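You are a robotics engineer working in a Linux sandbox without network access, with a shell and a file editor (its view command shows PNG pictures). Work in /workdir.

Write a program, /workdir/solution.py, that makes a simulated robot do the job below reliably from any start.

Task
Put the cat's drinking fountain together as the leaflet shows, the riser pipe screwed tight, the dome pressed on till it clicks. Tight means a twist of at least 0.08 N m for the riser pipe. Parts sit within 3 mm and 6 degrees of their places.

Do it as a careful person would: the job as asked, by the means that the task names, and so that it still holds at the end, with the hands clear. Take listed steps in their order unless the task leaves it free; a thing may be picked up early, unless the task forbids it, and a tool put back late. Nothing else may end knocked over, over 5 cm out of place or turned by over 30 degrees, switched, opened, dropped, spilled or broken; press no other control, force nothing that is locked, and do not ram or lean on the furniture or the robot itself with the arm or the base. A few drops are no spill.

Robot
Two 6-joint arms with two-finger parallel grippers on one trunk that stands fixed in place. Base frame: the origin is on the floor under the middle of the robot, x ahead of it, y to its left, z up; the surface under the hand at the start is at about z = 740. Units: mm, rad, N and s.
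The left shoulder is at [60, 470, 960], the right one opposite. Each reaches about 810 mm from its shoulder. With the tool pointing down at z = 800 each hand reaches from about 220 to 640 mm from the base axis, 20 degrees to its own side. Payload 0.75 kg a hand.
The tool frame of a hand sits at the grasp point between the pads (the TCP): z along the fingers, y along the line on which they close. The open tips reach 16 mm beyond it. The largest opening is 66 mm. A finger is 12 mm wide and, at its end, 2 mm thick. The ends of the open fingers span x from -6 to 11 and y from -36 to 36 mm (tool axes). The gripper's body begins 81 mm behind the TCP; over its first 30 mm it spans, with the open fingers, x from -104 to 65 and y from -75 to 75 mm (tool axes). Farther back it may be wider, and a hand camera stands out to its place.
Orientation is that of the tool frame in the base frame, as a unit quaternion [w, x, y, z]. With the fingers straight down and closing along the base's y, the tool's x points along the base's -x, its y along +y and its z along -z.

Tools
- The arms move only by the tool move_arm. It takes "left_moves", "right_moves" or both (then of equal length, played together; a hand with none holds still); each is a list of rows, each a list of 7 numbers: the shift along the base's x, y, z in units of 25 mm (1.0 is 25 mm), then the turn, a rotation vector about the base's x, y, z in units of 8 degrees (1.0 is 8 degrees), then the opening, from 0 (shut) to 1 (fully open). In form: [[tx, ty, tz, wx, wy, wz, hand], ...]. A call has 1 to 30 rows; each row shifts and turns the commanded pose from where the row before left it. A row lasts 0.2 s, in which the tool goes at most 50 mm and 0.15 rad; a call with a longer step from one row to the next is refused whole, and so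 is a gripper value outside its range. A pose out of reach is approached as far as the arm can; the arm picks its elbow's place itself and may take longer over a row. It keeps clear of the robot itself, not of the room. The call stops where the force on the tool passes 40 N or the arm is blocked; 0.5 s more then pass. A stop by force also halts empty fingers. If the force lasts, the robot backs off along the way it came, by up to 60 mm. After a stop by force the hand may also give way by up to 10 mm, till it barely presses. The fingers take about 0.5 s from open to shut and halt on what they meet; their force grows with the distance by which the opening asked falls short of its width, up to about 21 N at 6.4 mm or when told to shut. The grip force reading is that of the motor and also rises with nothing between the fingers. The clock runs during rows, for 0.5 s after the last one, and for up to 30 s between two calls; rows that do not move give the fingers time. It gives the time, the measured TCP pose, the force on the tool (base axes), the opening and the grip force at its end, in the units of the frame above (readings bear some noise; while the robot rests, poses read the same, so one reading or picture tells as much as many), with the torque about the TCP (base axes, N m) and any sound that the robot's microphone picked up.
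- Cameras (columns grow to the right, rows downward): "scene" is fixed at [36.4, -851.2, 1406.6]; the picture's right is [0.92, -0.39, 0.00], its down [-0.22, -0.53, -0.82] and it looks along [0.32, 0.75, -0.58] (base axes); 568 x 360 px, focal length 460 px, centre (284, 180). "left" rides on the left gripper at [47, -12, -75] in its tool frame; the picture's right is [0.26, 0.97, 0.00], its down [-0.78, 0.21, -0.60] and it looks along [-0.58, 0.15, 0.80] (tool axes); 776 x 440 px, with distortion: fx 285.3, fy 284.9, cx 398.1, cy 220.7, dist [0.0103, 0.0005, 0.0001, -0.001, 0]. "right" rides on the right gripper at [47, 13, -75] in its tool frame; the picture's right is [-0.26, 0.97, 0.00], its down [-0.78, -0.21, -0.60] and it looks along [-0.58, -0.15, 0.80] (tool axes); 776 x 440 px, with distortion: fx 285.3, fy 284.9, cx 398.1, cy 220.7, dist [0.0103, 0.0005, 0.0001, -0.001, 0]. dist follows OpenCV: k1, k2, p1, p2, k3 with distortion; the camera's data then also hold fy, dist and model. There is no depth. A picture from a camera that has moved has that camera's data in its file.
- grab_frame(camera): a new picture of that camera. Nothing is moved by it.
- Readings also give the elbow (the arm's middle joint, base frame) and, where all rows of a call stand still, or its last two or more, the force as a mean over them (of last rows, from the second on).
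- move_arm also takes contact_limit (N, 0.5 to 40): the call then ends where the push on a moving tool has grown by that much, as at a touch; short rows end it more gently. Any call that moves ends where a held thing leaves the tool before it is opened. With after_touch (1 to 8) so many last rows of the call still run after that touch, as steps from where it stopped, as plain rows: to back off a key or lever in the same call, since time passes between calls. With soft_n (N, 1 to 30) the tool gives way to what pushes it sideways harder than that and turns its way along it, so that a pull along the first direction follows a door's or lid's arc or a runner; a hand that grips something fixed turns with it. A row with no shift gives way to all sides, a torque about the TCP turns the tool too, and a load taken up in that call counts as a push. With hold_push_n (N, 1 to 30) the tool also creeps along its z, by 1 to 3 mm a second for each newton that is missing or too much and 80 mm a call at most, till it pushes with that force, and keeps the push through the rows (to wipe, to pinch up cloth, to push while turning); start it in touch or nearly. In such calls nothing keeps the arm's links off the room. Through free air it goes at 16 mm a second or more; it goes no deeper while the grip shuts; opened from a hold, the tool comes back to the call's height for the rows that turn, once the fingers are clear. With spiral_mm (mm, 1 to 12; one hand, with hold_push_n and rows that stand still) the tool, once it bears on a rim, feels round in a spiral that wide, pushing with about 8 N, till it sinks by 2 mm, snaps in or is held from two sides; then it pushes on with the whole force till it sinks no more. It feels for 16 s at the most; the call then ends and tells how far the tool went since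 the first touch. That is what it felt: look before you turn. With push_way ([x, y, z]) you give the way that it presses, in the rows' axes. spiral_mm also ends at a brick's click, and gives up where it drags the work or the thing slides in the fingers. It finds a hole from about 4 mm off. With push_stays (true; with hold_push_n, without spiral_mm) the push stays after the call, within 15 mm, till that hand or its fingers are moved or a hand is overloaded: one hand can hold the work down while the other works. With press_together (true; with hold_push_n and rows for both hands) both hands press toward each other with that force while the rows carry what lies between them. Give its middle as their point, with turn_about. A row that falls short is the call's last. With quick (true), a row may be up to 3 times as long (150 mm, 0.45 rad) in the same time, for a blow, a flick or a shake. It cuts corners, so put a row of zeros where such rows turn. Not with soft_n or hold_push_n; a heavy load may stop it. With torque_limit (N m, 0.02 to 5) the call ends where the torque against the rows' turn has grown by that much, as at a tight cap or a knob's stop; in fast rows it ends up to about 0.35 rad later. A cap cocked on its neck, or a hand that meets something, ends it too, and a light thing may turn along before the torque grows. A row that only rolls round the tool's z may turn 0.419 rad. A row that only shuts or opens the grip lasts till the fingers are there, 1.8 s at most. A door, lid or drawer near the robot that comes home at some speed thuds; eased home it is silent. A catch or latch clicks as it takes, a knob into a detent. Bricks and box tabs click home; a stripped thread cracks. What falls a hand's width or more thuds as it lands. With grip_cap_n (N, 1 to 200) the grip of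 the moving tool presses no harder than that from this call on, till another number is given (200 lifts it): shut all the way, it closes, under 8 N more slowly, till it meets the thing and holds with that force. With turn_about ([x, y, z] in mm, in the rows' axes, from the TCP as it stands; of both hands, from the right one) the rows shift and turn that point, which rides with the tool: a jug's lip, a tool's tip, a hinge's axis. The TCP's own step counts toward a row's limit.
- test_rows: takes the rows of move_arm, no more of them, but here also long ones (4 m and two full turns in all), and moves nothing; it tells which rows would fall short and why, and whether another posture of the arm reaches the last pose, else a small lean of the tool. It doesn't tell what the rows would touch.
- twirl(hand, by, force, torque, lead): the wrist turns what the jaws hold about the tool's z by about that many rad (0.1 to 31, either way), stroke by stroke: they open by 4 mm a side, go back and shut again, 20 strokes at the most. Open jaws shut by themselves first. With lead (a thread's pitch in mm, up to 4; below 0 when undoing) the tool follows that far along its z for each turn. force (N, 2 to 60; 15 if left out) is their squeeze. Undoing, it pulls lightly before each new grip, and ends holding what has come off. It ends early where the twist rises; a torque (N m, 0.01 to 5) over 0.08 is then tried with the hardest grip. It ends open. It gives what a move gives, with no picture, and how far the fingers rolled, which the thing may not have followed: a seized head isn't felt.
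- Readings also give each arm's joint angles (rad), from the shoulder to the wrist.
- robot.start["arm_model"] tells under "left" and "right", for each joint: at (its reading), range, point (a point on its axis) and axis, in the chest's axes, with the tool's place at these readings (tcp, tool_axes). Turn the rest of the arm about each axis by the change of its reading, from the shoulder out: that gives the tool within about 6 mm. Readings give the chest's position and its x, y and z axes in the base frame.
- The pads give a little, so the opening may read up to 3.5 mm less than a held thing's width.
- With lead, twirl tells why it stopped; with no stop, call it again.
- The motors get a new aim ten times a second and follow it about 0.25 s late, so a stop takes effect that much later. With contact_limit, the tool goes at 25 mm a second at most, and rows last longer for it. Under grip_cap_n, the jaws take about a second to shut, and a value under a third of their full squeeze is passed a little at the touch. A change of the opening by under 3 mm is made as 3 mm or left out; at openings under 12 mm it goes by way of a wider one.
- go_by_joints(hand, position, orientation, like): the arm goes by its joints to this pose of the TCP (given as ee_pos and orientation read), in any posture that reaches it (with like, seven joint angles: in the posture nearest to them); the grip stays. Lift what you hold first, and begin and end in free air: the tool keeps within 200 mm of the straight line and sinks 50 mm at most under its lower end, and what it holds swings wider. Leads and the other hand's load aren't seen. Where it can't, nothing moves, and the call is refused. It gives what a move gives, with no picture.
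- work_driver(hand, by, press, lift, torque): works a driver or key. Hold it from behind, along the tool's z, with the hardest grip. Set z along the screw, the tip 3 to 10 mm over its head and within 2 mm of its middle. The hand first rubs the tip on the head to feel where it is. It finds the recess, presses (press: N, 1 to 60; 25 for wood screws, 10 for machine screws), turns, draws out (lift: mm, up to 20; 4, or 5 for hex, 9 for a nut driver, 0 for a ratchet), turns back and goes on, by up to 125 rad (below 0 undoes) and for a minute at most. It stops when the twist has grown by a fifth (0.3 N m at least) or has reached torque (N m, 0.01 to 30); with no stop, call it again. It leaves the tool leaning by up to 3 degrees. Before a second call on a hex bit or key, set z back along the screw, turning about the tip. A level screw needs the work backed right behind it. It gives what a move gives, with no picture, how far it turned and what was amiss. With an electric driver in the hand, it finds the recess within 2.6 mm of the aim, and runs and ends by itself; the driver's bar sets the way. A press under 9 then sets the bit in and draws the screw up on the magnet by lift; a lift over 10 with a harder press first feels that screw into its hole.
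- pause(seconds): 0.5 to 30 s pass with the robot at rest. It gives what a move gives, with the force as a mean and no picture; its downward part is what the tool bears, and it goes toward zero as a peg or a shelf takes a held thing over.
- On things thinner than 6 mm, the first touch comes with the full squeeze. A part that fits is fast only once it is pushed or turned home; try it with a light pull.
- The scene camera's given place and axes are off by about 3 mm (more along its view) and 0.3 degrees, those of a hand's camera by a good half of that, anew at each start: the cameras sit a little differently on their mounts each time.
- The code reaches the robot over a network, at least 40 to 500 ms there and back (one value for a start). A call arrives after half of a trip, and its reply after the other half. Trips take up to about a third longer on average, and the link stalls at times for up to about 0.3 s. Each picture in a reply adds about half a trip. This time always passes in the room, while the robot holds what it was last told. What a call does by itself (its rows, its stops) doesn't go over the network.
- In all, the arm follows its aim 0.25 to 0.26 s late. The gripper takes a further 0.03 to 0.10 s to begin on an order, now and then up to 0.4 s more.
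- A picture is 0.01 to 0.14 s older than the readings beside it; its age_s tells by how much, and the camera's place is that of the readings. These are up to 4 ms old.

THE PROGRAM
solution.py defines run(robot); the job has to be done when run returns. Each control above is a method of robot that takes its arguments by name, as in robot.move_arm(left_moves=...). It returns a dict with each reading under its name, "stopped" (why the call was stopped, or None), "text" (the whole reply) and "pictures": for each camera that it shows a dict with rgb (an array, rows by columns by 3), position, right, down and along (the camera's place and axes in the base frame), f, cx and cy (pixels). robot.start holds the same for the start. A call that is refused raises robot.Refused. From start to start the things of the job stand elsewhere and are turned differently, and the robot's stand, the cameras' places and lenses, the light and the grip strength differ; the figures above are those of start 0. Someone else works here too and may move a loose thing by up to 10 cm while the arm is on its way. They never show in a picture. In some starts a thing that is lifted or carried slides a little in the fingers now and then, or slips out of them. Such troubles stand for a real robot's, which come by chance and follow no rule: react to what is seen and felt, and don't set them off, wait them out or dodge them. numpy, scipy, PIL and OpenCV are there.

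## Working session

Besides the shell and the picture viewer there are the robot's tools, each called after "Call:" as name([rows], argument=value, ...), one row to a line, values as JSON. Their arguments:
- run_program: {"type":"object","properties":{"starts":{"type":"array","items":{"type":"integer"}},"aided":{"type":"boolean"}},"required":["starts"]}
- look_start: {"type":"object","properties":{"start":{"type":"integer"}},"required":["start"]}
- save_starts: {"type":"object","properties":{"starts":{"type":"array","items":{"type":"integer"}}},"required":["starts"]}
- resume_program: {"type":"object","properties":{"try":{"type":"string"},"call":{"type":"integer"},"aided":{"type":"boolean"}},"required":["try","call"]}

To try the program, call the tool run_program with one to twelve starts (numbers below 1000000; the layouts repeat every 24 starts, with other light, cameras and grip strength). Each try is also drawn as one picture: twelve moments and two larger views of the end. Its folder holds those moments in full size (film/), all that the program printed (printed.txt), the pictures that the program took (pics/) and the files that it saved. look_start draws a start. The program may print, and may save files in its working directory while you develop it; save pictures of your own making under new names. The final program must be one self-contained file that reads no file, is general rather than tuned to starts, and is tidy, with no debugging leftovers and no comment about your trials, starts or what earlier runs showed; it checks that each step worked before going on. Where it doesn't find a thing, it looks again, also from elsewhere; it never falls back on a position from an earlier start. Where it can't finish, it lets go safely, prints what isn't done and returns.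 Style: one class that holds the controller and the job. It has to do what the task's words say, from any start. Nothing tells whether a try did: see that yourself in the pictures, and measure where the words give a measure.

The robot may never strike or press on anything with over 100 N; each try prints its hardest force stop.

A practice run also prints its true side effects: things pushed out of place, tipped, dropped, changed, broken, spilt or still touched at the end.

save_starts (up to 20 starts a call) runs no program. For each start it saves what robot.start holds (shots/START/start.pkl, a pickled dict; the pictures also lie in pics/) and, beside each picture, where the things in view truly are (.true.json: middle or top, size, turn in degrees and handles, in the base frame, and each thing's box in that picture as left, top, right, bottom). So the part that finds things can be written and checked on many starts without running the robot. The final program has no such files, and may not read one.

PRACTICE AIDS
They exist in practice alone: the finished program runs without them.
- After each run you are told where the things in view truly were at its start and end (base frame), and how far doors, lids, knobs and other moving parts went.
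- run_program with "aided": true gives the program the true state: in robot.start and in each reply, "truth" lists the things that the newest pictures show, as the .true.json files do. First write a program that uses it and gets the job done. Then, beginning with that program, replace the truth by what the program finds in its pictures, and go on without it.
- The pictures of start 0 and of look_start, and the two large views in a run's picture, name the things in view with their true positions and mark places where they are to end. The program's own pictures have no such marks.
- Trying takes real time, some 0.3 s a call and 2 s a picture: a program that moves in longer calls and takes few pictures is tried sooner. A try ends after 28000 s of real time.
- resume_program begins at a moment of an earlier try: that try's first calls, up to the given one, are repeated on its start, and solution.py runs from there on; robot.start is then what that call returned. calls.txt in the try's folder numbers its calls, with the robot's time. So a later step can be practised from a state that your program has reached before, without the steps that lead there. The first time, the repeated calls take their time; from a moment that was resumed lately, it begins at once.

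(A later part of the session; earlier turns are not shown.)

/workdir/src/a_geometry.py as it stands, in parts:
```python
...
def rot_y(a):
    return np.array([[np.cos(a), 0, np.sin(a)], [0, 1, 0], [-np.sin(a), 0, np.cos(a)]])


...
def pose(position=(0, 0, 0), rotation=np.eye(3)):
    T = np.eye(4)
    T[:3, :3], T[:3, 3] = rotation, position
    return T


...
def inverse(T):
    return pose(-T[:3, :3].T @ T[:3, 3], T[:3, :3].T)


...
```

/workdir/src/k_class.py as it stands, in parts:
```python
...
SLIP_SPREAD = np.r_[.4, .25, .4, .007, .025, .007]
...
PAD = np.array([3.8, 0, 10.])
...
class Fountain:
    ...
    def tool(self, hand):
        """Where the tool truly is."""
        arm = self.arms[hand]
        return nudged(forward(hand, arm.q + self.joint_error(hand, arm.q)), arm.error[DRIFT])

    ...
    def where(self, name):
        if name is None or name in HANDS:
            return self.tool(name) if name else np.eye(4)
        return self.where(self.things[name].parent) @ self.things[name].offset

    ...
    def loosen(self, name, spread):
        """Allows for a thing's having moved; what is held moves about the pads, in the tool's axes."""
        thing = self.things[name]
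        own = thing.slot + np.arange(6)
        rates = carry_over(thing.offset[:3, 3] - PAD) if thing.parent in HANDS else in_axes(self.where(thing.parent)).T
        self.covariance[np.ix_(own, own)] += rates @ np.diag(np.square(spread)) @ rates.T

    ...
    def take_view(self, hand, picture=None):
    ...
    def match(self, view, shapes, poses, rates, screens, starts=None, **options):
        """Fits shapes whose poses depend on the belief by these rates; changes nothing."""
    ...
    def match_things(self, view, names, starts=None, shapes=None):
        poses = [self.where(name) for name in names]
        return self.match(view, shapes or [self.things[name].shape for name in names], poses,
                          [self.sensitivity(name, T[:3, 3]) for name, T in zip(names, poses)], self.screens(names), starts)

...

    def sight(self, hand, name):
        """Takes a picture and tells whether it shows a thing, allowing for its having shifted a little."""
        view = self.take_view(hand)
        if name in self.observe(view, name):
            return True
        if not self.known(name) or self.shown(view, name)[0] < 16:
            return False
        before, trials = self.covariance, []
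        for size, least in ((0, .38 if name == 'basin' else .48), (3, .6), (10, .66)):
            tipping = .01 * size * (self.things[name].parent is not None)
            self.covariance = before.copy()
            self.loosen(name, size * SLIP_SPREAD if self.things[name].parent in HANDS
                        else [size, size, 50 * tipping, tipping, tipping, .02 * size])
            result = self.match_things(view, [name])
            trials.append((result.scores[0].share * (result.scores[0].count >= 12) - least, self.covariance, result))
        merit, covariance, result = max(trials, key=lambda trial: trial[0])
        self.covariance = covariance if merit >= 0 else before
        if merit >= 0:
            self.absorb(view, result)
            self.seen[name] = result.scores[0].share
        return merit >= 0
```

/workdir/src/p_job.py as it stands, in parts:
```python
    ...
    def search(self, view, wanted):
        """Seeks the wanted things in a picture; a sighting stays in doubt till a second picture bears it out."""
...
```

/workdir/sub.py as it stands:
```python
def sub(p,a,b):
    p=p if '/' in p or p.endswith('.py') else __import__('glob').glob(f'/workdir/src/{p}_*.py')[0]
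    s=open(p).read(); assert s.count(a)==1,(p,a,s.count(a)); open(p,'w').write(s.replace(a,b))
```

```bash
cd /workdir; cat src/m_motion.py src/p_job.py; cat off.py; cat dev.py
```

```text
    # ------------------------------------------------------------------------------------------ motion

    def take_readings(self, reply):
        self.reply = reply
        self.clicked |= bool(re.search('heard:.*(snap|click)', reply['text']))
        for hand, arm in self.arms.items():
            q = np.array(reply[hand + '_joint angles'])[[0, 1, 3, 4, 5, 6]] * JOINT_SIGNS[hand]
            J, miss = jacobian(hand, q)[:3], reply[hand + '_ee_pos'] - forward(hand, q)[:3, 3]
            arm.read = q + J.T @ np.linalg.solve(J @ J.T + 1e4 * np.eye(3), miss)
            arm.gap = reply[hand + '_finger_gap']
            self.note_joints(hand, arm.read + arm.read_bias)

    def find_aim(self, hand):
        """Tells from the motors' torque where the robot holds the command, which some calls move."""
        arm = self.arms[hand]
        _, axes, points = chain(hand, arm.q)
        torque = (np.cross(axes, points[3] - points) @ self.reply[hand + '_contact_force'] / 1000
                  + axes @ self.reply[hand + '_wrist_torque'])
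        arm.aim = forward(hand, arm.q - SAG * self.weight(hand, arm.q) - COMPLIANCE * torque)
        arm.lead[:, 0] = 0
        arm.lead_cov[:, 0, :] = arm.lead_cov[:, :, 0] = 0
        arm.lead_cov[:, 0, 0] = .004 ** 2

    def drive(self, hand, path, free=True, push=(0, 0, 0), **options):
        """Plays joint waypoints, each led by what its joints need to overcome weight and friction and to push."""
        arm = self.arms[hand]
        start = arm.q.copy()
        steps = np.diff(np.vstack([start, path]), axis=0)
        ways = np.sign(steps) * np.clip(np.abs(steps).sum(0) / .003, 0, 1)
        rows = []
        pushes = np.vstack([np.zeros(3), np.broadcast_to(push, (len(path), 3))]) / 1000
        for q, way, force in zip(np.vstack([start, path]), np.vstack([ways[:1], ways]), pushes):
            lead = arm.lead[:, 0] + way * arm.lead[:, 1] + COMPLIANCE * (force @ jacobian(hand, q)[:3])
            aim = forward(hand, q - SAG * self.weight(hand, q) + lead)
            twist = difference(aim, arm.aim)
            parts = int(max(np.linalg.norm(twist[:3]) / 49, np.linalg.norm(twist[3:]) / .148)) + 1
            rows += [[*(twist[:3] / 25 / parts), *(np.degrees(twist[3:]) / 8 / parts), arm.opening / FULL_OPENING]] * parts
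            arm.aim = aim
        for first in range(0, len(rows), 30):
            self.take_readings(self.robot.move_arm(**{hand + '_moves': rows[first:first + 30]}, **options))
            stopped = self.reply['stopped'] or 'out of reach' in self.reply['text']
            if stopped:
                self.find_aim(hand)
            self.check_hold(hand)
            if stopped:
                return False
        if free and np.abs(path[-1] - arm.q).max() > .022:
            self.find_aim(hand)
        elif free:
            self.learn_lead(hand, ways[-1], path[-1] - arm.q, arm.q - start)
        return True

    def level_push(self, hand, push):
        """A sideways push, with as much of a downward one as keeps the soft arm from rising by it."""
        J = jacobian(hand, self.arms[hand].q)[:3]
        rise = J @ (COMPLIANCE * J[2])
        return push - [0, 0, max(0, 1.25 * rise @ push / rise[2])]

    def held_by(self, hand):
        return next((name for name, thing in self.things.items() if thing.parent == hand), None)

    def check_hold(self, hand):
        name = self.held_by(hand)
        if name and (self.arms[hand].gap < .6 * self.things[name].task.width or 'left the' in (self.reply['stopped'] or '')):
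            raise InterruptedError(f'the {name} slipped out of the fingers')

    def learn_lead(self, hand, way, miss, moved):
        """Filters each joint's steady offset and its slack from how far it ended short."""
        arm = self.arms[hand]
        arm.lead_cov += np.diag([1, .1]) * (.0005 ** 2 + .002 ** 2 * np.linalg.norm(moved))
        for j in range(6):
            slipped = np.sign(way[j] if abs(way[j]) == 1 else moved[j] * (abs(moved[j]) > .002))
            if slipped:
                h = np.array([1, slipped])
                gain = arm.lead_cov[j] @ h / (h @ arm.lead_cov[j] @ h + SCATTER[j] ** 2 + (.01 * moved[j]) ** 2)
                arm.lead[j] += gain * np.clip(miss[j] + (way[j] - slipped) * arm.lead[j, 1], -.01, .01)
                arm.lead_cov[j] -= np.outer(gain, h @ arm.lead_cov[j])
        arm.lead[:, 1] = np.clip(arm.lead[:, 1], .4 * SLACK, 2 * SLACK)

    def line(self, hand, start, goal, step):
        """Joint waypoints of a straight move that eases out and keeps the wrist's roll within its range."""
        rolls = [self.joints_for(hand, T)[5] for T in (start, goal)]
        ends = [T @ pose(rotation=rot_z(-roll)) for T, roll in zip((start, goal), rolls)]
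        twist, roll = difference(ends[1], ends[0]), rolls[1] - rolls[0]
        turn = np.linalg.norm(twist[3:] + roll * goal[:3, 2])
        count = int(max(np.linalg.norm(twist[:3]) / step, turn / min(.13, step / 150))) + 1
        shares = np.r_[np.arange(1, count), count - .5, count - .2, count] / count
        return [self.joints_for(hand, nudged(ends[0], s * twist) @ pose(rotation=rot_z(rolls[0] + s * roll))) for s in shares]

    def move(self, hand, *goals, step=35., **options):
        """Takes the true tool through these poses; step is the way per row."""
        path = []
        for start, goal in zip((self.tool(hand),) + goals, goals):
            path += self.line(hand, start, goal, step)
        return self.drive(hand, path, **options)

    def settle(self, hand, goal):
        """Goes to a pose in free air, and again till it is met closely."""
        for _ in range(3):
            if not self.move(hand, goal, step=6):
                return False
            if np.abs(difference(self.tool(hand), goal)[:3]).max() < 1.3:
                break
        return True

    def grip(self, hand, opening, force=200):
        self.arms[hand].opening = opening
        self.take_readings(self.robot.move_arm(**{hand + '_moves': [[0] * 6 + [opening / FULL_OPENING]]}, grip_cap_n=force))

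    def travel(self, hand, goal, height=SAFE_HEIGHT):
        """Goes to a pose by way of a safe height, with the other hand out of the way."""
        for other in HANDS:
            if other != hand and SIDE[other] * self.tool(other)[1, 3] < 340:
                self.park(other)
        return self.move(hand, *self.route(hand, goal, height))

    def park(self, hand):
        self.move(hand, *self.route(hand, pointing_down((290, 400 * SIDE[hand], 990)), SAFE_HEIGHT))

    def route(self, hand, goal, height):
        ends = self.tool(hand), goal
        return [within_reach(hand, raised(T, height - T[2, 3])) for T in ends if T[2, 3] < height] + [goal]

    def reaches(self, hand, T, margin=0.):
        """Whether the joints allow a pose and it keeps the hand off the robot's base."""
        q = self.joints_for(hand, T)
        corners = transform(forward(hand, q), HAND_CORNERS)
        return ((q > JOINT_LOW + margin).all() and (q < JOINT_HIGH - margin).all()
                and ((corners[:, 0] > BASE_FRONT + 8) | (corners[:, 2] > BASE_TOP)).all())

    def room(self, T, opening, but):
        """How far the fingers of a tool at T stay from the things around."""
        points = transform(T, finger_skin(opening))
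        return min([distance_to(thing.shape, self.where(name), points) for name, thing in self.things.items()
                    if self.known(name) and name not in but
                    and np.linalg.norm(self.where(name)[:2, 3] - T[:2, 3]) < thing.shape.radius + 80], default=50)

    # ----------------------------------------------------------------------------------------- finding

    def search(self, view, wanted):
        """Seeks the wanted things in a picture; a sighting stays in doubt till a second picture bears it out."""
        arm = self.arms[view.hand]
        if arm.gap > 60 and not arm.calibrated:
            arm.calibrated = self.calibrate_camera(view)
        for name in self.observe(view, weight=FAR_WEIGHT):
            self.things[name].clarity = np.inf
        doubtful = [name for name in wanted if self.things[name].clarity < np.inf]
        for name in doubtful:
            if self.known(name) and name in PARTS and self.shown(view, name)[1] > .8 and self.is_landmark(view, name):
                self.forget(name)
        for name in sorted(doubtful, key=self.known):
            self.detect(view, name)

    def survey(self, wanted, thorough=False):
        """Looks over the table, from more and more places, till the wanted things are found."""
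        first = [(300, 270, 1000, .26, -.25, FULL_OPENING), (370, 270, 1000, .26, 0, 0), (490, 270, 990, .26, 0, 0),
                 (380, 90, 980, .6, -.15, FULL_OPENING)]
        more = [(240, 270, 1000, .26, 0, 0), (530, 270, 1000, .26, .17, 0), (330, 430, 980, 0, -.25, FULL_OPENING),
                (450, 400, 930, 0, -.1, FULL_OPENING), (430, 180, 930, .4, -.1, FULL_OPENING), (260, 60, 960, 1, -.2, FULL_OPENING)]
        for places in (first, more):
            for hand in HANDS:
                for x, y, z, yaw, lean, opening in places:
                    if all(map(self.known, wanted)) and not (thorough and places is first):
                        return True
                    self.arms[hand].opening = opening
                    self.travel(hand, within_reach(hand, pointing_down((x, y * SIDE[hand], z), -yaw * SIDE[hand], lean)))
                    self.search(self.take_view(hand), wanted)
        return all(map(self.known, wanted))

    def find(self, name):
        if not self.known(name) and not self.survey([name]):
            raise RuntimeError(f"I can't find the {name}")

    def approach(self, name, plan):
        """Brings a hand over a loose part as plan(name) says, and follows the part if it has been moved."""
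        for _ in range(5):
            self.find(name)
            way = plan(name)
            hand, expected = way.hand, self.where(name)
            self.arms[hand].opening = FULL_OPENING
            self.travel(hand, raised(expected @ way.grip, 45))
            self.loosen(name, [1, 1, 0, 0, 0, .01])
            if self.sight(hand, name):
                change = difference(self.where(name), expected)
                if np.linalg.norm(change[:2]) < 12 and (abs(change[5]) < .15 or self.things[name].shape.is_round):
                    return way
            else:
                self.travel(hand, within_reach(hand, pose((0, 0, 170)) @ expected @ way.grip))
                self.forget(name)
                self.search(self.take_view(hand), [name])
        raise RuntimeError(f"I can't get a good look at the {name}")

    def take_hold(self, name, way, width, force):
        """Goes down onto a part and shuts the fingers; tells whether it is between them."""
        hand = way.hand
        self.arms[hand].opening = way.opening
        self.move(hand, raised(self.where(name) @ way.grip, 14), step=15)
        self.loosen(name, [.5, .5, 0, 0, 0, .005])
        if not (self.sight(hand, name) and self.settle(hand, self.where(name) @ way.grip)):
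            return False
        self.grip(hand, 0, force)
        return -5 < self.arms[hand].gap - width < 2

    def let_go(self, hand, opening, height=45):
        self.grip(hand, opening)
        self.move(hand, within_reach(hand, raised(self.tool(hand), height), 592), step=12)

    # ------------------------------------------------------------------------------------------- basin

    def basin_clearance(self, T):
        """How far the basin at T would be from the trays, the loose parts and the robot's base."""
        rim = transform(T, BASIN_RIM)
        gaps = [distance_to(thing.shape, self.where(name), rim) - (0 if name in TRAYS else 10)
                for name, thing in self.things.items()
                if self.known(name) and name != 'basin' and self.where(name)[2, 3] < TABLE + 3]
        return min(gaps + [rim[:, 0].min() - BASE_FRONT])

    def strain(self, T):
        """By how much the arms would be overstretched, or cramped by their base, in fitting the parts to a basin at T."""
        reaches = [np.linalg.norm(T[:3, 3] + (0, 0, 370) - shoulder(hand)) for hand in HANDS]
        filters = [hand for hand in HANDS if SIDE[hand] * self.where('deck')[1, 3] > 0]
        reaches += [min(np.linalg.norm(transform(T, (x, y, 280)) - shoulder(hand)) for y in (90, -90) for hand in filters)
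                    for x in (55, -55)]
        return max(max(reaches) - 575, 290 + 15 * abs(T[0, 0]) - T[0, 3])

    def plan_drag(self, name):
        """A spot for the basin, a free way there, and the hold on its wall that gets it farthest along that way."""
        start = self.where(name)
        spots = [upright(x, y, TABLE, yaw_of(start) + turn)
                 for x, y, turn in product(range(295, 350, 10), range(-50, 61, 10), np.arange(-4, 5) * .2)]
        spots = [(max(self.strain(T), -20) + 15 * abs(difference(T, start)[5]), T) for T in spots]
        spots = [(cost + 1.5 * max(0, 18 - self.basin_clearance(T)), T) for cost, T in sorted(spots, key=lambda s: s[0])[:250]]
        routes = []
        for cost, spot in sorted(spots, key=lambda s: s[0])[:6]:
            for share, aside in product((.6, .9), (0, 20, -20, 40, -40)):
                via = nudged(start, share * difference(spot, start) + [0, aside, 0, 0, 0, 0])
                path = between(start, via, 20) + between(via, spot, 20)
                routes.append((cost + .1 * abs(aside) + 2 * max(0, 12 - min(map(self.basin_clearance, path[1:]))), path))
        path, holds = min(routes, key=lambda r: r[0])[1], []
        pull = path[-1][:2, 3] - start[:2, 3]
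        pull /= np.linalg.norm(pull) + 1e-9
        for hand, wall, along, sense, lean in product(HANDS, range(4), (0, 20, -20, 40, -40), (0, np.pi), np.arange(0, .7, .1)):
            grip = upright(0, 0, 0, wall * np.pi / 2) @ pointing_down((along, 98.7 if wall % 2 else 73.7, 54), sense, lean) @ pose(-PAD)
            if self.reaches(hand, start @ grip, .05) and self.reaches(hand, raised(start @ grip, 45), .02):
                way = list(takewhile(lambda T: self.reaches(hand, T @ grip, .03), path))
                lever = (start @ grip)[:2, 3] - start[:2, 3]
                if way:
                    cost = (abs(lever[0] * pull[1] - lever[1] * pull[0]) + 15 * (lever @ pull < 0) + 60 * lean
                            + .5 * np.linalg.norm(way[-1][:2, 3] - path[-1][:2, 3]) + 40 * (len(way) < min(3, len(path))))
                    holds.append((cost, Record(hand=hand, grip=grip, opening=36, path=way)))
        if not holds:
            raise RuntimeError("I can't reach the basin")
        return min(holds, key=lambda h: h[0])[1]

    def drag(self, way):
        """Slides the held basin along a way, pulling as hard as its friction takes."""
        hand, path = way.hand, way.path
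        held = inverse(self.where('basin')) @ self.tool(hand)
        for pull in (6., 8.):
            poses = [self.tool(hand)] + [T @ held for T in path]
            poses = poses[:1] + [T for A, B in zip(poses, poses[1:]) for T in between(A, B, 10)]
            steps = np.diff([T[:3, 3] for T in poses], axis=0) * [1, 1, 0]
            pushes = pull * steps / (np.linalg.norm(steps, axis=1)[:, None] + 1e-9)
            if not self.drive(hand, [self.joints_for(hand, T) for T in poses[1:]], free=False, push=pushes):
                break
            path = path[-1:]
            if np.linalg.norm(difference(self.tool(hand), poses[-1])[:2]) < 7:
                break
        T = self.tool(hand) @ inverse(held)
        self.attach('basin', None, upright(*T[:2, 3], TABLE, yaw_of(T)), [10, 10, .1, .002, .002, .15])

    def draw_basin_near(self):
        """Slides the basin to where both hands can work in it from above."""
        for tolerance in (0, 5, 8, 12, 15, 15):
            if self.strain(self.where('basin')) < tolerance:
                return
            way = self.approach('basin', self.plan_drag)
            hand = way.hand
            if self.take_hold('basin', way, 2.5, 200):
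                self.drag(way)
            self.let_go(hand, 30)
            self.arms[hand].opening = FULL_OPENING
            self.travel(hand, within_reach(hand, pointing_down((*self.where('basin')[:2, 3], 900), -SIDE[hand], -.2)))
            if not self.sight(hand, 'basin'):
                self.forget('basin')
                if not self.survey(['basin']):
                    break
        raise RuntimeError("I can't draw the basin near")

"""offline helpers"""
import pickle,json,time,sys,glob
src=''.join(open(f).read() for f in sorted(glob.glob('/workdir/src/*.py')))
exec(compile(src,'main','exec'))
np.set_printoptions(precision=1,suppress=True,linewidth=200)
NAMES={'fountain basin':'basin','water pump':'pump','foam block':'foam','filter deck':'deck','carbon filter':'filter','drinking dish':'dish','spacer':'spacer','cascade saucer':'saucer','riser pipe':'pipe','bubbler dome':'dome','dish tray':'tray','filter tray':'tray'}
def draw(f,view,names=None,sc=1):
    im=cv2.resize(view.rgb.astype(np.uint8),None,fx=sc,fy=sc,interpolation=cv2.INTER_CUBIC); view.pose=f.camera(view.hand)
    items=[(f.things[n].shape,f.where(n),f.screens([n])) for n in names or f.things if f.known(n)]+[(s,T,[]) for s,T in f.fingers(view.hand)]
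    for s,T,scr in items:
        P,n,m,w,_=find_edges(view,s,T,scr,2.5); uv=project(view,transform(inverse(view.pose)@T,P))
        for u,mm,ww in zip(uv,m,w): cv2.circle(im,tuple(np.round(((u+.5)*sc-.5)*8).astype(int)),7,(0,255,0) if ww>.2 and np.linalg.norm(u-mm)<1.2 else (255,0,0),-1,cv2.LINE_AA,3)
    return im
def mont(ims,out,cols=2):
    h,w=ims[0].shape[:2]; M=np.zeros((h*((len(ims)+cols-1)//cols),w*cols,3),np.uint8)
    for k,i in enumerate(ims): M[h*(k//cols):h*(k//cols)+i.shape[0],w*(k%cols):w*(k%cols)+i.shape[1]]=i
    cv2.imwrite(out,M[...,::-1])
def truth_of(s):
    th={}
    for c in ('scene','left','right'):
        for t in json.load(open(f'/workdir/shots/{s}/pics/000_{c}.true.json'))['things']: th[t['name'],tuple(t['centre'])]=t
    return name_truth(th.values())
def name_truth(ts):
    out={}
    for t in ts:
        n=NAMES.get(t['name'])
        if n in('foam','filter','tray'): n+=' 2' if n+' 1' in out else ' 1'
        if n: out[n]=upright(*t['centre'][:2],t['foot_top_z'][0],np.radians(t['yaw']))
    return out

_logs={}
def load(run,call,state=None):
    """belief and view at a grab_frame call"""
    d=sorted(glob.glob(f'/workdir/runs/{run}*'),key=len)[0]
    if d not in _logs: _logs[d]=pickle.load(open(d+'/log.pkl','rb'))
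    st,log=_logs[d]; grabs=[e for e in log if e[1]=='grab_frame']
    k=[e[0] for e in grabs].index(call); files=sorted([f for f in glob.glob(d+'/pics/*.png') if not f.split('/')[-1].startswith('000')],key=lambda f:int(f.split('/')[-1].split('_')[0]))
    hand=grabs[k][2]['camera']; pic=dict(grabs[k][3]['pictures'][hand]); fn=files[k-len(grabs)]; assert hand in fn
    pic['rgb']=cv2.imread(fn)[...,::-1]
    f=Fountain.__new__(Fountain); f.__dict__.update(pickle.load(open(d+(f'/state_{state}.pkl' if state else f'/st/{call:03d}.pkl'),'rb')))
    for n,t in f.things.items(): t.shape=shape_of(n,t.parent in HANDS); t.task=TASKS.get(n.split()[0])
    if state: f.take_readings([e for e in log if e[0]<call and e[1]!='grab_frame'][-1][3])
    f.truth=grabs[k][3].get('truth')
    return f,f.take_view(hand,pic)
def tw(t): return np.r_[t[:3], np.degrees(t[3:])]

# ------------------------------------------------------------------------------------ development only
import pickle, time, traceback, os
np.set_printoptions(precision=1, suppress=True, linewidth=200)
NAMES={'fountain basin':'basin','water pump':'pump','foam block':'foam','filter deck':'deck','carbon filter':'filter','drinking dish':'dish','spacer':'spacer','cascade saucer':'saucer','riser pipe':'pipe','bubbler dome':'dome'}
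def tw(t): return np.r_[t[:3], np.degrees(t[3:])]
def overlay(f, view, sc=1):
    im=cv2.resize(view.rgb.astype(np.uint8),None,fx=sc,fy=sc,interpolation=cv2.INTER_CUBIC); view.pose=f.camera(view.hand)
    for n in f.things:
        if not f.known(n): continue
        s,T=f.things[n].shape,f.where(n)
        P,_,m,w,_=find_edges(view,s,T,f.screens([n]),2.5); uv=project(view,transform(inverse(view.pose)@T,P))
        for u,mm,ww in zip(uv,m,w): cv2.circle(im,tuple(np.round(((u+.5)*sc-.5)*8).astype(int)),7,(0,255,0) if ww>.2 and np.linalg.norm(u-mm)<1.2 else (255,0,0),-1,cv2.LINE_AA,3)
    return im
class Tap:
    def __init__(s, robot, n=0): s.r=robot; s.start=robot.start; s.n=n; s.log=[]; s.Refused=robot.Refused; s.truth=None; s.before=None
    def __getattr__(s, name):
        def call(**k):
            if s.before: s.before()
            r=getattr(s.r,name)(**k); s.n+=1
            e=dict(r); e['pictures']={c:{a:b for a,b in p.items() if a!='rgb'} for c,p in r.get('pictures',{}).items()}
            s.log.append((s.n,name,k,e))
            if name=='grab_frame' and 'truth' in r: s.truth=r['truth']
            extra=[l for l in r.get('text','').split('\n') if l and not l.startswith(('stops so far','left_','right_','left joints','right joints','chest','clock','truth'))]
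            if name!='grab_frame' and (extra or r.get('stopped')): print(f'   [{s.n}] {name}',r.get('stopped'),extra)
            return r
        return call
class Dev(Fountain):
    pending=None; last=None; quiet=False
    def flush(s):
        if s.pending:
            n,v=s.pending; s.pending=None; os.makedirs('ov',exist_ok=True); im=overlay(s,v)
            cv2.putText(im,str(n),(5,430),0,.7,(255,255,0),2); cv2.imwrite(f'ov/{n:03d}.jpg',im[...,::-1],[1,92])
    def take_view(s,hand,picture=None):
        v=super().take_view(hand,picture); s.pending=s.robot.n,v; os.makedirs('st',exist_ok=True); s.dump(f'st/{s.robot.n:03d}.pkl'); return v
    def dump(s,fn):
        d={k:v for k,v in s.__dict__.items() if k not in('robot','pending','last','reply','quiet')}
        d['things']={n:Record(**{k:v for k,v in t.__dict__.items() if k not in('shape','task')}) for n,t in s.things.items()}
        pickle.dump(d,open(fn,'wb'))
    def match(s,*a,**k): s.last=super().match(*a,**k); return s.last
    def match_things(s,view,names,starts=None,shapes=None):
        r=super().match_things(view,names,starts,shapes); r.names=list(names)
        if VERBOSE and starts is None: print('        try',[(n,c.count,round(float(c.share),2)) for n,c in zip(names,r.scores)],round(r.surprise))
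        elif VERBOSE and r.scores[0].share>.5: print('        cand',names,r.poses[0][:2,3],r.scores[0].count,round(float(r.scores[0].share),2),round(r.surprise),round(s.shown(view,names[0])[1],2))
        return r
    def absorb(s,view,r,*a):
        if not s.quiet: print(f'   [{s.robot.n}] {view.hand} saw',' '.join(f'{n}:{c.count}/{c.share:.2f}' for n,c in zip(getattr(r,'names',['f','f']),r.scores)),'S',round(r.surprise),'cam',tw(difference(r.camera,view.pose)))
        super().absorb(view,r,*a)
    def sight(s,hand,name):
        ok=super().sight(hand,name)
        if not ok: print(f'   [{s.robot.n}] NOT SEEN',name)
        return ok
    def drive(s,hand,path,*a,**k):
        ok=super().drive(hand,path,*a,**k); arm=s.arms[hand]
        if not s.quiet: print(f'   [{s.robot.n}] {hand} at',s.tool(hand)[:3,3],'miss',tw(difference(forward(hand,arm.q),forward(hand,path[-1]))),'gap',arm.gap,'F',s.reply[hand+'_contact_force'],'t',s.reply['clock'],'' if ok else 'STOPPED')
        return ok
    def grip(s,hand,opening,*a,**k):
        super().grip(hand,opening,*a,**k); print(f'   [{s.robot.n}] {hand} grip',opening,'gap',s.arms[hand].gap,s.reply[hand+'_grip_force'])
    def offset_from_seat(s,name):
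        m=super().offset_from_seat(name)
        if not s.quiet: print(f'      {name} off seat',tw(m))
        return m
    def plan_grip(s,name):
        w=super().plan_grip(name); print('   plan',name,w.hand,'cost',round(w.cost),'lean',round(np.pi-tilt_of(w.grip),2),'seat',w.seat[:3,3],round(yaw_of(w.seat),2),'room',round(s.room(s.where(name)@w.grip,w.opening,[name]),1),round(s.room(s.where(s.things[name].task.on)@w.seat@w.grip,s.things[name].task.width+6,[name]),1)); return w
    def tuck(s,hand,name,gate,attempt): print('    tuck',name,gate.height,attempt); return super().tuck(hand,name,gate,attempt)
    def press(s,hand,name): s.checkpoint('press'); return super().press(hand,name)
    def twist(s,*a):
        q=s.quiet; s.quiet=True; t=super().twist(*a); s.quiet=q; print(f'      [{s.robot.n}] twist',np.round(a[2][-1],2),round(t,3)); return t
    def compare(s):
        for n in ORDER[:len(s.done)+1][-3:]:
            ts=[t for t in s.robot.truth or [] if NAMES.get(t['name'])==n.split()[0]]
            if s.known(n) and ts:
                T=s.where(n); t=min(ts,key=lambda t:np.hypot(*(T[:2,3]-t['centre'][:2])))
                if np.hypot(*(T[:2,3]-t['centre'][:2]))<60: print('      truth',n,t['centre'],t['foot_top_z'],t['yaw'],t['tilt'],'err',T[:3,3]-[*t['centre'][:2],t['foot_top_z'][0]],round((np.degrees(yaw_of(T))-t['yaw']+90)%180-90,1))
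    def checkpoint(s,tag):
        s.flush(); s.compare(); print(f'=== {tag} at call {s.robot.n}, t {s.reply["clock"]}')
        s.dump(f'state_{s.robot.n}.pkl')
    def draw_basin_near(s): s.checkpoint('basin'); super().draw_basin_near()
    def put(s,hand,name):
        s.checkpoint('put '+name)
        if STOP=='put '+name: raise SystemExit
        if EXP: return experiment(s,hand,name)
        return super().put(hand,name)
    def pick(s,name): return s.things[name].parent if s.things[name].parent in HANDS else super().pick(name)
    def work(s):
        try:
            if not RESUME: return super().work()
            if not s.done: s.draw_basin_near(); s.done.append('basin')
            for name in ORDER[len(s.done):]: s.install(name); s.done.append(name)
        except RuntimeError: raise
        except Exception: traceback.print_exc(file=__import__('sys').stdout); raise
    def install(s,name):
        s.checkpoint(name)
        if name==STOP: raise SystemExit
        super().install(name)
def run(robot):
    import sys; real=sys.stdout; sys.stdout=open('log.txt','w',buffering=1)
    if RESUME:
        f=Dev.__new__(Dev); f.__dict__.update(pickle.load(open(RESUME[0],'rb'))); f.robot=Tap(robot,RESUME[1]); f.reply=robot.start; f.clicked=False; f.witness=getattr(f,'witness',None)
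        if f.known('pump') and f.things['pump'].parent and not f.done: f.done=['basin']
        for n,t in f.things.items(): t.shape=shape_of(n,t.parent in HANDS); t.task=TASKS.get(n.split()[0]); t.higher=getattr(t,'higher',0)
    else: f=Dev(Tap(robot))
    f.robot.before=f.flush
    try: f.run()
    except SystemExit: pass
    except Exception: traceback.print_exc(file=__import__('sys').stdout)
    f.checkpoint('end')
    for a in f.arms.values(): print(a.error*np.r_[[1000]*12,1,1,1,[1000]*3,1,1,1,[1000]*3],(a.lead*1000).T.ravel())
    st=dict(robot.start); st['pictures']={c:{a:b for a,b in p.items() if a!='rgb'} for c,p in st.get('pictures',{}).items()}
    pickle.dump((st,f.robot.log),open('log.pkl','wb'))
    sys.stdout=real; print('done up to',f.done[-1:])
```

```bash
cd /workdir; cat sub.py; cat src/a_geometry.py | sed -n 1,100p; export OMP_NUM_THREADS=1; (time python t26.py 1 30 | tail -12) 2>&1
```

```text
def sub(p,a,b):
    p=p if '/' in p or p.endswith('.py') else __import__('glob').glob(f'/workdir/src/{p}_*.py')[0]
    s=open(p).read(); assert s.count(a)==1,(p,a,s.count(a)); open(p,'w').write(s.replace(a,b))
"""Assembles the cat's drinking fountain with two soft arms and their hand cameras.

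The arms' readings are off by millimetres and degrees, so the program keeps one Gaussian belief over
the arms' errors and the parts' poses and corrects it with every picture, by fitting outlines of the parts.
"""
import re
from itertools import product, takewhile
from types import SimpleNamespace as Record

import cv2
import numpy as np
from scipy.spatial import ConvexHull
from scipy.spatial.transform import Rotation

HANDS = ('left', 'right')
SIDE = {'left': 1, 'right': -1}
TABLE = 740.
FULL_OPENING = 66.
TIP = 16.


# ---------------------------------------------------------------------------------------------- poses

def rot(vector):
    return Rotation.from_rotvec(vector).as_matrix()


def rotvec(matrix):
    return Rotation.from_matrix(matrix).as_rotvec()


def rot_y(a):
    return np.array([[np.cos(a), 0, np.sin(a)], [0, 1, 0], [-np.sin(a), 0, np.cos(a)]])


def rot_z(a):
    return np.array([[np.cos(a), -np.sin(a), 0], [np.sin(a), np.cos(a), 0], [0, 0, 1]])


def pose(position=(0, 0, 0), rotation=np.eye(3)):
    T = np.eye(4)
    T[:3, :3], T[:3, 3] = rotation, position
    return T


def upright(x, y, z, yaw=0.):
    return pose((x, y, z), rot_z(yaw))


def pointing_down(position, yaw=0., lean=0.):
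    """A tool pose whose camera looks along yaw; lean swings the fingers that way."""
    return pose(position, rot_z(yaw) @ rot_y(np.pi - lean))


def inverse(T):
    return pose(-T[:3, :3].T @ T[:3, 3], T[:3, :3].T)


def transform(T, points):
    return np.asarray(points, float) @ T[:3, :3].T + T[:3, 3]


def nudged(T, twist):
    """T shifted, and turned about its own origin."""
    return pose(T[:3, 3] + twist[:3], rot(twist[3:]) @ T[:3, :3])


def difference(A, B):
    """The twist that takes B to A."""
    return np.r_[A[:3, 3] - B[:3, 3], rotvec(A[:3, :3] @ B[:3, :3].T)]


def between(A, B, step):
    """Poses from A on to B, at most a step apart."""
    twist = difference(B, A)
    count = int(np.linalg.norm(twist * [1, 1, 1, 100, 100, 100]) / step) + 1
    return [nudged(A, twist * k / count) for k in range(1, count + 1)]


def raised(T, height):
    return pose((0, 0, height)) @ T


def yaw_of(T):
    return np.arctan2(T[1, 0], T[0, 0])


def tilt_of(T):
    return np.arccos(np.clip(T[2, 2], -1, 1))


def carry_over(lever):
    """Maps a twist to the same motion told at a point that far away."""
    x, y, z = lever
    M = np.eye(6)
    M[:3, 3:] = [[0, z, -y], [-z, 0, x], [y, -x, 0]]
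    return M


def in_axes(T):
043_start75 371 spacer [0, 0, 0, 0, -0.12, 0] [ 0.1 -0.1  0.4 -0.1  2.2  0. ] 0.84 0.8
043_start83 459 dome [0, 0, 7, 0, 0, 0] [ 0.9  0.5 -6.  -0.1  0.1 -0. ] 0.56 0.96
043_start83 459 dome [0, 0, 0, 0, 0.12, 0] [-0.5  0.1  0.2  0.  -5.2  0.2] 0.85 0.96
filter .n... ..... ..... 
dome WW..W .W.W. .W.W. .W.W. 
pipe WW..n WW..W .W... WW.nn 
deck .n... 
saucer W.... W..W. ..... ..... ..... 
spacer W..Wn ...Wn W..WW ....n ...Wn 
dish .W.nn .n.nn 
pump W..WW 
foam WWWWW WW..n WWW.W W.... WW... 

real	1m11.664s
user	1m8.164s
sys	0m0.785s
```

```bash
cd /workdir; cat > t27.py <<'E'
import re,glob,collections,numpy as np
S=collections.defaultdict(list)
for d in sorted(glob.glob('runs/043_*')):
    name=None
    for l in open(d+'/log.txt'):
        m=re.match(r'=== put (.*) at call',l)
        if m: name=m.group(1)
        elif l.startswith('===') or ' grip ' in l: name=None
        m=name and re.search(re.escape(name)+r':(\d+)/([\d.]+)',l)
        if m: S[name.split()[0]].append(float(m.group(2)))
for k,v in S.items(): print(k,len(v)/12,np.percentile(v,[2,10,25,50,75]).round(2))
E
python t27.py; sed -n 1,149p src/b_shapes.py
```

```text
pump 3.0 [0.76 0.87 0.91 0.93 0.94]
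foam 6.666666666666667 [0.6  0.78 0.93 1.   1.  ]
pipe 4.333333333333333 [0.82 0.88 0.93 0.95 0.96]
deck 8.833333333333334 [0.69 0.73 0.76 0.81 0.86]
filter 8.666666666666666 [0.8  0.87 0.89 0.97 1.  ]
dish 8.666666666666666 [0.55 0.66 0.78 0.82 0.87]
spacer 6.25 [0.69 0.73 0.76 0.78 0.8 ]
saucer 7.083333333333333 [0.78 0.8  0.84 0.87 0.9 ]
dome 3.9166666666666665 [0.77 0.84 0.88 0.91 0.95]


# ---------------------------------------------------------------------------------------------- parts

def ring(radius, z, count=40):
    a = np.arange(count) * 2 * np.pi / count
    return np.c_[radius * np.cos(a), radius * np.sin(a), np.full(count, z)]


def frame(length, width, z, radius=0., x=0., y=0.):
    """A level rectangle with rounded corners."""
    corners = []
    for k, (sx, sy) in enumerate(((1, 1), (-1, 1), (-1, -1), (1, -1))):
        for a in (k + np.linspace(0, 1, 5 if radius else 1)) * np.pi / 2:
            corners.append((x + sx * (length / 2 - radius) + radius * np.cos(a),
                            y + sy * (width / 2 - radius) + radius * np.sin(a), z))
    return np.array(corners)


def block(length, width, low, high, radius=0., x=0., y=0.):
    return np.vstack([frame(length, width, z, radius, x, y) for z in (low, high)])


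def walls(length, width, low, high, thickness, x=0.):
    """Four walls round a rectangle."""
    return ([block(thickness, width, low, high, x=x + s * (length + thickness) / 2) for s in (1, -1)]
            + [block(length, thickness, low, high, x=x, y=s * (width + thickness) / 2) for s in (1, -1)])


def soft_block(length, width, height, radius):
    """A block with all its edges rounded."""
    return np.vstack([block(length - 2 * inset, width - 2 * inset, rise, height - rise, radius - inset + .01)
                      for inset, rise in radius * np.array([(0, 1), (.3, .3), (1, 0)])])


def turned(*profile, count=40):
    return np.vstack([ring(radius, z, count) for radius, z in profile])


def rod(radius, low, high, count=40):
    return turned((radius, low), (radius, high), count=count)


def curve(points, channel, contrast, role='edge', trust=1., signed=True):
    """A closed edge, the 'hull' of the points, or their hull where it is the 'skyline' of the whole part.

    The contrast is the least step in the channel from outside to inside."""
    return Record(points=points, channel=channel, sign=signed * np.sign(contrast), contrast=abs(contrast), role=role, trust=trust)


def glints(*edges, role='edge'):
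    """Edges of bright steel, whose sides may be lighter or darker."""
    return [curve(points, 'light', 3, role, signed=False) for points in edges]


def make_shape(curves, solids, mark=None, dots=(), bore=None, is_round=False, plain=None):
    """A mark is the blob that gives a part away: channel, sign, height, radius and how far off its middle may be.

    The plain curves, if given, are those by which it is first known."""
    corners = np.vstack(solids)
    return Record(curves=curves, plain=plain or curves, mark=mark, dots=np.reshape(dots, (-1, 3)), bore=bore, is_round=is_round,
                  solids=[np.unique(ConvexHull(s).equations.round(3), axis=0) for s in solids],
                  low=corners.min(0), high=corners.max(0), radius=np.hypot(*corners.T[:2]).max())


def make_shapes():
    """The parts as they lie, with z = 0 at the foot."""
    both = (1, -1)
    pump, stud = soft_block(44, 36, 32.4, 2.7), turned((4.8, 32), (4.8, 40), (4.3, 41))
    foam, squeezed, carbon = soft_block(16, 34, 30, 2.2), soft_block(16, 28, 30, 2.2), soft_block(45, 90, 15, 2.2)
    spigot = turned((5.7, 80), (5.7, 94.3), (5, 95))
    pipe = [curve(rod(8, 0, 83.8), 'orange', 5, 'skyline'), curve(spigot, 'orange', 6, 'skyline'), curve(ring(2.7, 95), 'red', -9)]
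    dome = turned((20, 0), *[(.3 + 19.7 * np.cos(a), 12.5 + 10 * np.sin(a)) for a in np.linspace(0, np.pi / 2, 7)])
    return {
        'basin': make_shape(
            [curve(np.vstack([block(200, 150, 6, 62, 12.5), frame(188, 138, 0, 6.5)]), 'blue', 3, 'hull', .15),
             curve(frame(45.1, 37.1, 15), 'red', -8), curve(frame(93, 43, 15), 'red', 8),
             *[curve(frame(17.1, 35.1, 15, x=34.55 * s), 'red', -8) for s in both]],
            [block(2.5, 140, 0, 62, x=98.7 * s) for s in both] + [block(190, 2.5, 0, 62, y=73.7 * s) for s in both]
            + [block(8, 110, 0, 42, x=94 * s) for s in both] + walls(86.2, 37.1, 6, 15, 3)
            + [block(3.4, 37.1, 6, 15, x=24.3 * s) for s in both], mark=('blue', 1, 30, 60, 90)),
        'pump': make_shape(
            [curve(pump, 'light', 1, 'skyline', .5, signed=False)] + 3 * [curve(stud, 'light', 12, 'hull')],
            [pump, rod(4.8, 32, 41, 16)], mark=('light', 1, 37, 5, 8),
            plain=[curve(pump, 'light', -2.5, 'skyline'), curve(stud, 'light', 12, 'hull')]),
        'foam': make_shape([curve(foam, 'yellow', 5, 'hull')], [foam], mark=('yellow', 1, 17, 14, 14)),
        'held foam': make_shape([curve(squeezed, 'yellow', 5, 'hull')], [squeezed]),
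        'pipe': make_shape(
            pipe + [curve(ring(8, 0), 'orange', 5)], [rod(8, 0, 83.8, 20), rod(5.7, 80, 95, 20)],
            mark=('orange', 1, 55, 10, 30), is_round=True, plain=pipe),
        'deck': make_shape(
            [curve(frame(189, 139, 4.6, 8), 'red', 12), curve(ring(8.5, 17), 'light', -12), curve(ring(14.9, 17), 'light', 4),
             *[curve(frame(46.4, 91.2, 8.8, x=55 * s), 'light', -3) for s in both]],
            [block(189, 139, 0, 4.6, 8), rod(14.9, 0, 17, 20), *[wall for s in both for wall in walls(46.4, 91.2, 0, 8.8, 2.5, 55 * s)]],
            mark=('white', 1, 5, 55, 60), bore=(8.5, 0, 17),
            dots=[(55 * s + 9.68 * (i - 1.5), 10.34 * (j - 3.5), 4.6) for s in both for i in range(4) for j in range(8)]),
        'filter': make_shape(
            [curve(carbon, 'green', 3.5, 'hull'), *[curve(frame(34.4, 37.1, 15, y=21.2 * s), 'green', -5) for s in both]],
            [carbon], mark=('green', 1, 10, 28, 35)),
        'dish': make_shape(
            glints(frame(200.2, 150.2, 16.2), frame(195.7, 145.7, 16.2), frame(184.3, 134.2, 9.1), ring(8.65, 26), ring(14.8, 26)),
            [block(192, 142, 0, 9), rod(14.8, 0, 26, 20), *walls(195.7, 145.7, 6, 16.2, 2.2)],
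            mark=('light', -1, 26, 8, 8), bore=(8.5, 0, 26), dots=[(78 * s, 15 * (j - 3), 9.1) for s in both for j in range(7)],
            plain=[curve(frame(200, 150, 16.2), 'light', 6), curve(ring(8.5, 26), 'light', -10), curve(ring(14.7, 26), 'light', 2.5)]),
        'spacer': make_shape(
            glints(rod(13.7, 0, 22), role='hull') + glints(ring(13.7, 22), ring(8.7, 22), ring(9, 0)),
            [rod(13.7, 0, 22, 20)], mark=('light', -1, 22, 7, 8), bore=(9, 0, 22), is_round=True,
            plain=[curve(rod(13.5, 0, 22), 'light', 3, 'hull'), curve(ring(8.5, 22), 'light', -11)]),
        'saucer': make_shape(
            [curve(rod(41.8, 7.9, 9), 'teal', 6, 'hull'), curve(ring(8.4, 18), 'teal', -5), curve(ring(13.4, 18), 'light', 3.5)],
            [rod(41.8, 2, 5, 20), rod(13.4, 0, 18, 20)], mark=('teal', 1, 9, 36, 25), bore=(8.4, 0, 18), is_round=True),
        'dome': make_shape(
            [curve(dome, 'light', 1.7, 'hull', signed=False), curve(ring(2.4, 22.3), 'light', -6)],
            [turned((19.8, 0), (19.8, 12.4), (14, 19.2), (4, 22), count=16)], mark=('teal', 1, 13, 18, 14), is_round=True,
            plain=[curve(dome, 'teal', 4, 'hull'), curve(ring(2.4, 22.3), 'light', -6)]),
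        'socket': make_shape([], [rod(13, 0, 15, 12)], is_round=True),
        'tray': make_shape([curve(block(301, 261, 2, 11, 12), 'light', -4, 'hull', .01)], walls(288, 248, 0, 11, 6)),
    }


def make_finger(side):
    """A finger in the tool's axes, with the origin on its pad."""
    blade = np.array([(8.8, 0, 16.3), (-1.2, 0, 16.3), (8.8, 1.6, 16.3), (-1.2, 1.6, 16.3), (-24.6, 5.9, -54), (-24.6, 26, -54),
                      (20.5, 4.4, -39.6), (20.5, 24, -39.6), (-24, 7, -64), (18, 8, -64), (-24, 26, -64), (18, 26, -64)])
    root = np.array([(x, y, z) for y in (6, 27) for x, z in
                     ((20, -37), (26, -41), (28.5, -48), (26, -55), (19, -59), (10, -80), (-22, -80), (0, -40))])
    blade, root = blade * [1, side, 1], root * [1, side, 1]
    return make_shape([curve(blade, 'light', -8, 'skyline')], [blade, root])


def finger_skin(opening):
    """Points all over both fingers, in the tool's axes."""
    points = []
    for depth in np.arange(0, 96, 4.):
        low, high = max(-1.2 - depth / 3, -25), 28.5 if depth > 52 else 8.8 + .21 * depth
        points += [(x, side * (opening / 2 + y), TIP - depth) for x in np.linspace(low, high, 7)
                   for y in np.linspace(0, min(1.6 + .4 * depth, 26), 3) for side in (1, -1)]
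    return np.array(points)


def distance_to(shape, T, points):
    """About how near the points come to a shape."""
    points = transform(inverse(T), points)
    return min((points @ planes[:, :3].T + planes[:, 3]).max(1).min() for planes in shape.solids)


BASIN_RIM = np.vstack([(1 - s) * frame(200, 150, 3, 12) + s * np.roll(frame(200, 150, 3, 12), 1, 0) for s in np.arange(10) / 10])
SHAPES = make_shapes()
FINGERS = {side: make_finger(side) for side in (1, -1)}
```

```bash
cd /workdir; cp -r src old/src_045; cat > ed.py <<'E'
from sub import sub
sub('k','''    def sight(self, hand, name):
        """Takes a picture and tells whether it shows a thing, allowing for its having shifted a little."""
        view = self.take_view(hand)
''','''    def follow_slide(self, view, name):
        """Finds a held part that has slid down the fingers or swung between them."""
        thing, before = self.things[name], self.covariance
        least = max(self.match_things(view, [name]).scores[0].share + .06, .6)
        if least > .94:
            return
        self.covariance = before.copy()
        self.loosen(name, [2.5, .4, 4, .01, .12, .01])
        pads = self.tool(view.hand) @ pose(PAD)
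        trials = [self.match_things(view, [name], [pads @ pose((0, 0, drop), rot_y(swing)) @ inverse(pads) @ self.where(name)])
                  for drop, swing in product((0, 3.5, 7), (0, .12, -.12, .24, -.24))]
        best = max(trials, key=lambda trial: trial.scores[0].share - .003 * trial.surprise)
        self.covariance = before
        if best.scores[0].share > least and best.scores[0].count >= 16:
            thing.offset = inverse(self.tool(view.hand)) @ view.pose @ inverse(best.camera) @ best.poses[0]
            self.loosen(name, 2 * SLIP_SPREAD)

    def sight(self, hand, name):
        """Takes a picture and tells whether it shows a thing, allowing for its having shifted a little."""
        view = self.take_view(hand)
        if self.things[name].parent == hand:
            self.follow_slide(view, name)
''')
E
python ed.py; export OMP_NUM_THREADS=1; (time python t26.py 1 30 | tail -42) 2>&1
```

```text
043_start82 405 dome [0, 0, 4, 0, 0, 0] [ 0.2 -0.  -1.5  0.3 -0.2  0.1] 0.84 0.82
043_start82 130 pipe [0, 0, 4, 0, 0, 0] [ 0.3  0.1 -2.5  0.2 -0.4 -0. ] 0.95 0.96
043_start80 428 saucer [0, 0, 4, 0, 0, 0] [ 0.1  0.  -1.8 -0.1  0.2 -0.1] 0.86 0.87
043_start74 359 spacer [0, 0, 4, 0, 0, 0] [ 0.2  0.1 -1.6 -0.1 -0.1 -0. ] 0.83 0.87
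043_start76 144 pipe [0, 0, 4, 0, 0, 0] [ 0.2  0.  -2.3  0.1 -0.3  0. ] 0.96 0.95
043_start81 427 saucer [0, 0, 4, 0, 0, 0] [ 0.   0.  -1.8 -0.1  0.  -0.1] 0.9 0.91
043_start77 101 foam 2 [0, 0, 7, 0, 0, 0] [ 1.3 -0.1 -3.8  0.  -2.9 -0.1] 0.95 1.0
043_start77 101 foam 2 [4, 0, 1, 0, 0, 0] [-2.1 -0.   2.6  0.1 -0.6 -0.1] 1.0 1.0
043_start77 101 foam 2 [0, 0, 0, 0, -0.12, 0] [ 2.5 -0.   0.2  0.   6.8 -0. ] 1.0 1.0
043_start77 101 foam 2 [1, 0, 3, 0, 0.25, 0] [ -4.4  -0.   -3.8  -0.  -14.3  -0.1] 0.89 1.0
043_start85 70 foam 1 [0, 0, 4, 0, 0, 0] [ 0.5  0.1 -2.9  0.  -1.9 -0. ] 0.9 1.0
043_start85 70 foam 1 [4, 0, 1, 0, 0, 0] [-0.4  0.2  1.7  0.   1.8  0.1] 1.0 1.0
043_start85 70 foam 1 [1, 0, 3, 0, -0.25, 0] [-0.4  0.2  1.7  0.1  1.8  0. ] 1.0 1.0
043_start80 389 spacer [0, 0, 4, 0, 0, 0] [ 0.4  0.1 -1.8 -0.4 -0.4 -0.1] 0.73 0.76
043_start83 121 foam 2 [0, 0, 4, 0, 0, 0] [ 0.4 -0.6 -2.2 -0.7 -1.3 -0.3] 0.89 0.91
043_start83 121 foam 2 [-4, 0, 1, 0, 0, 0] [-0.6  0.8  2.3 -0.5  1.8 -0.1] 1.0 0.91
043_start83 121 foam 2 [1, 0, 3, 0, 0.25, 0] [-0.7  0.9  2.8 -0.4  2.2 -0. ] 1.0 0.91
043_start81 140 foam 2 [0, 0, 4, 0, 0, 0] [ 0.2 -0.2 -2.4 -0.1 -1.4 -0.1] 0.98 0.98
043_start83 145 pipe [0, 0, 4, 0, 0, 0] [ 0.2  0.1 -2.2  0.  -0.3 -0. ] 0.79 0.81
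043_start79 97 foam 1 [0, 0, 4, 0, 0, 0] [ 0.3 -0.4 -2.3  0.  -1.4 -0.1] 0.93 1.0
043_start79 97 foam 1 [1, 0, 3, 0, -0.25, 0] [-0.4  0.1  1.8  0.3  1.9 -0. ] 1.0 1.0
043_start75 371 spacer [0, 0, 0, 0, -0.12, 0] [ 0.1 -0.1  0.4 -0.1  2.2  0. ] 0.84 0.8
filter ..... ..... ..... 
dome W.... ..... ..... ..... 
pipe W.... W.... ..... W.... 
deck ..... 
saucer W.... W.... ..... ..... ..... 
spacer W.... ..... W.... ..... ...W. 
dish ..... ..... 
pump ..... 
foam .WWWW W.W.W W.W.W W.... W...W 

real	1m53.826s
user	1m47.253s
sys	0m0.492s
```

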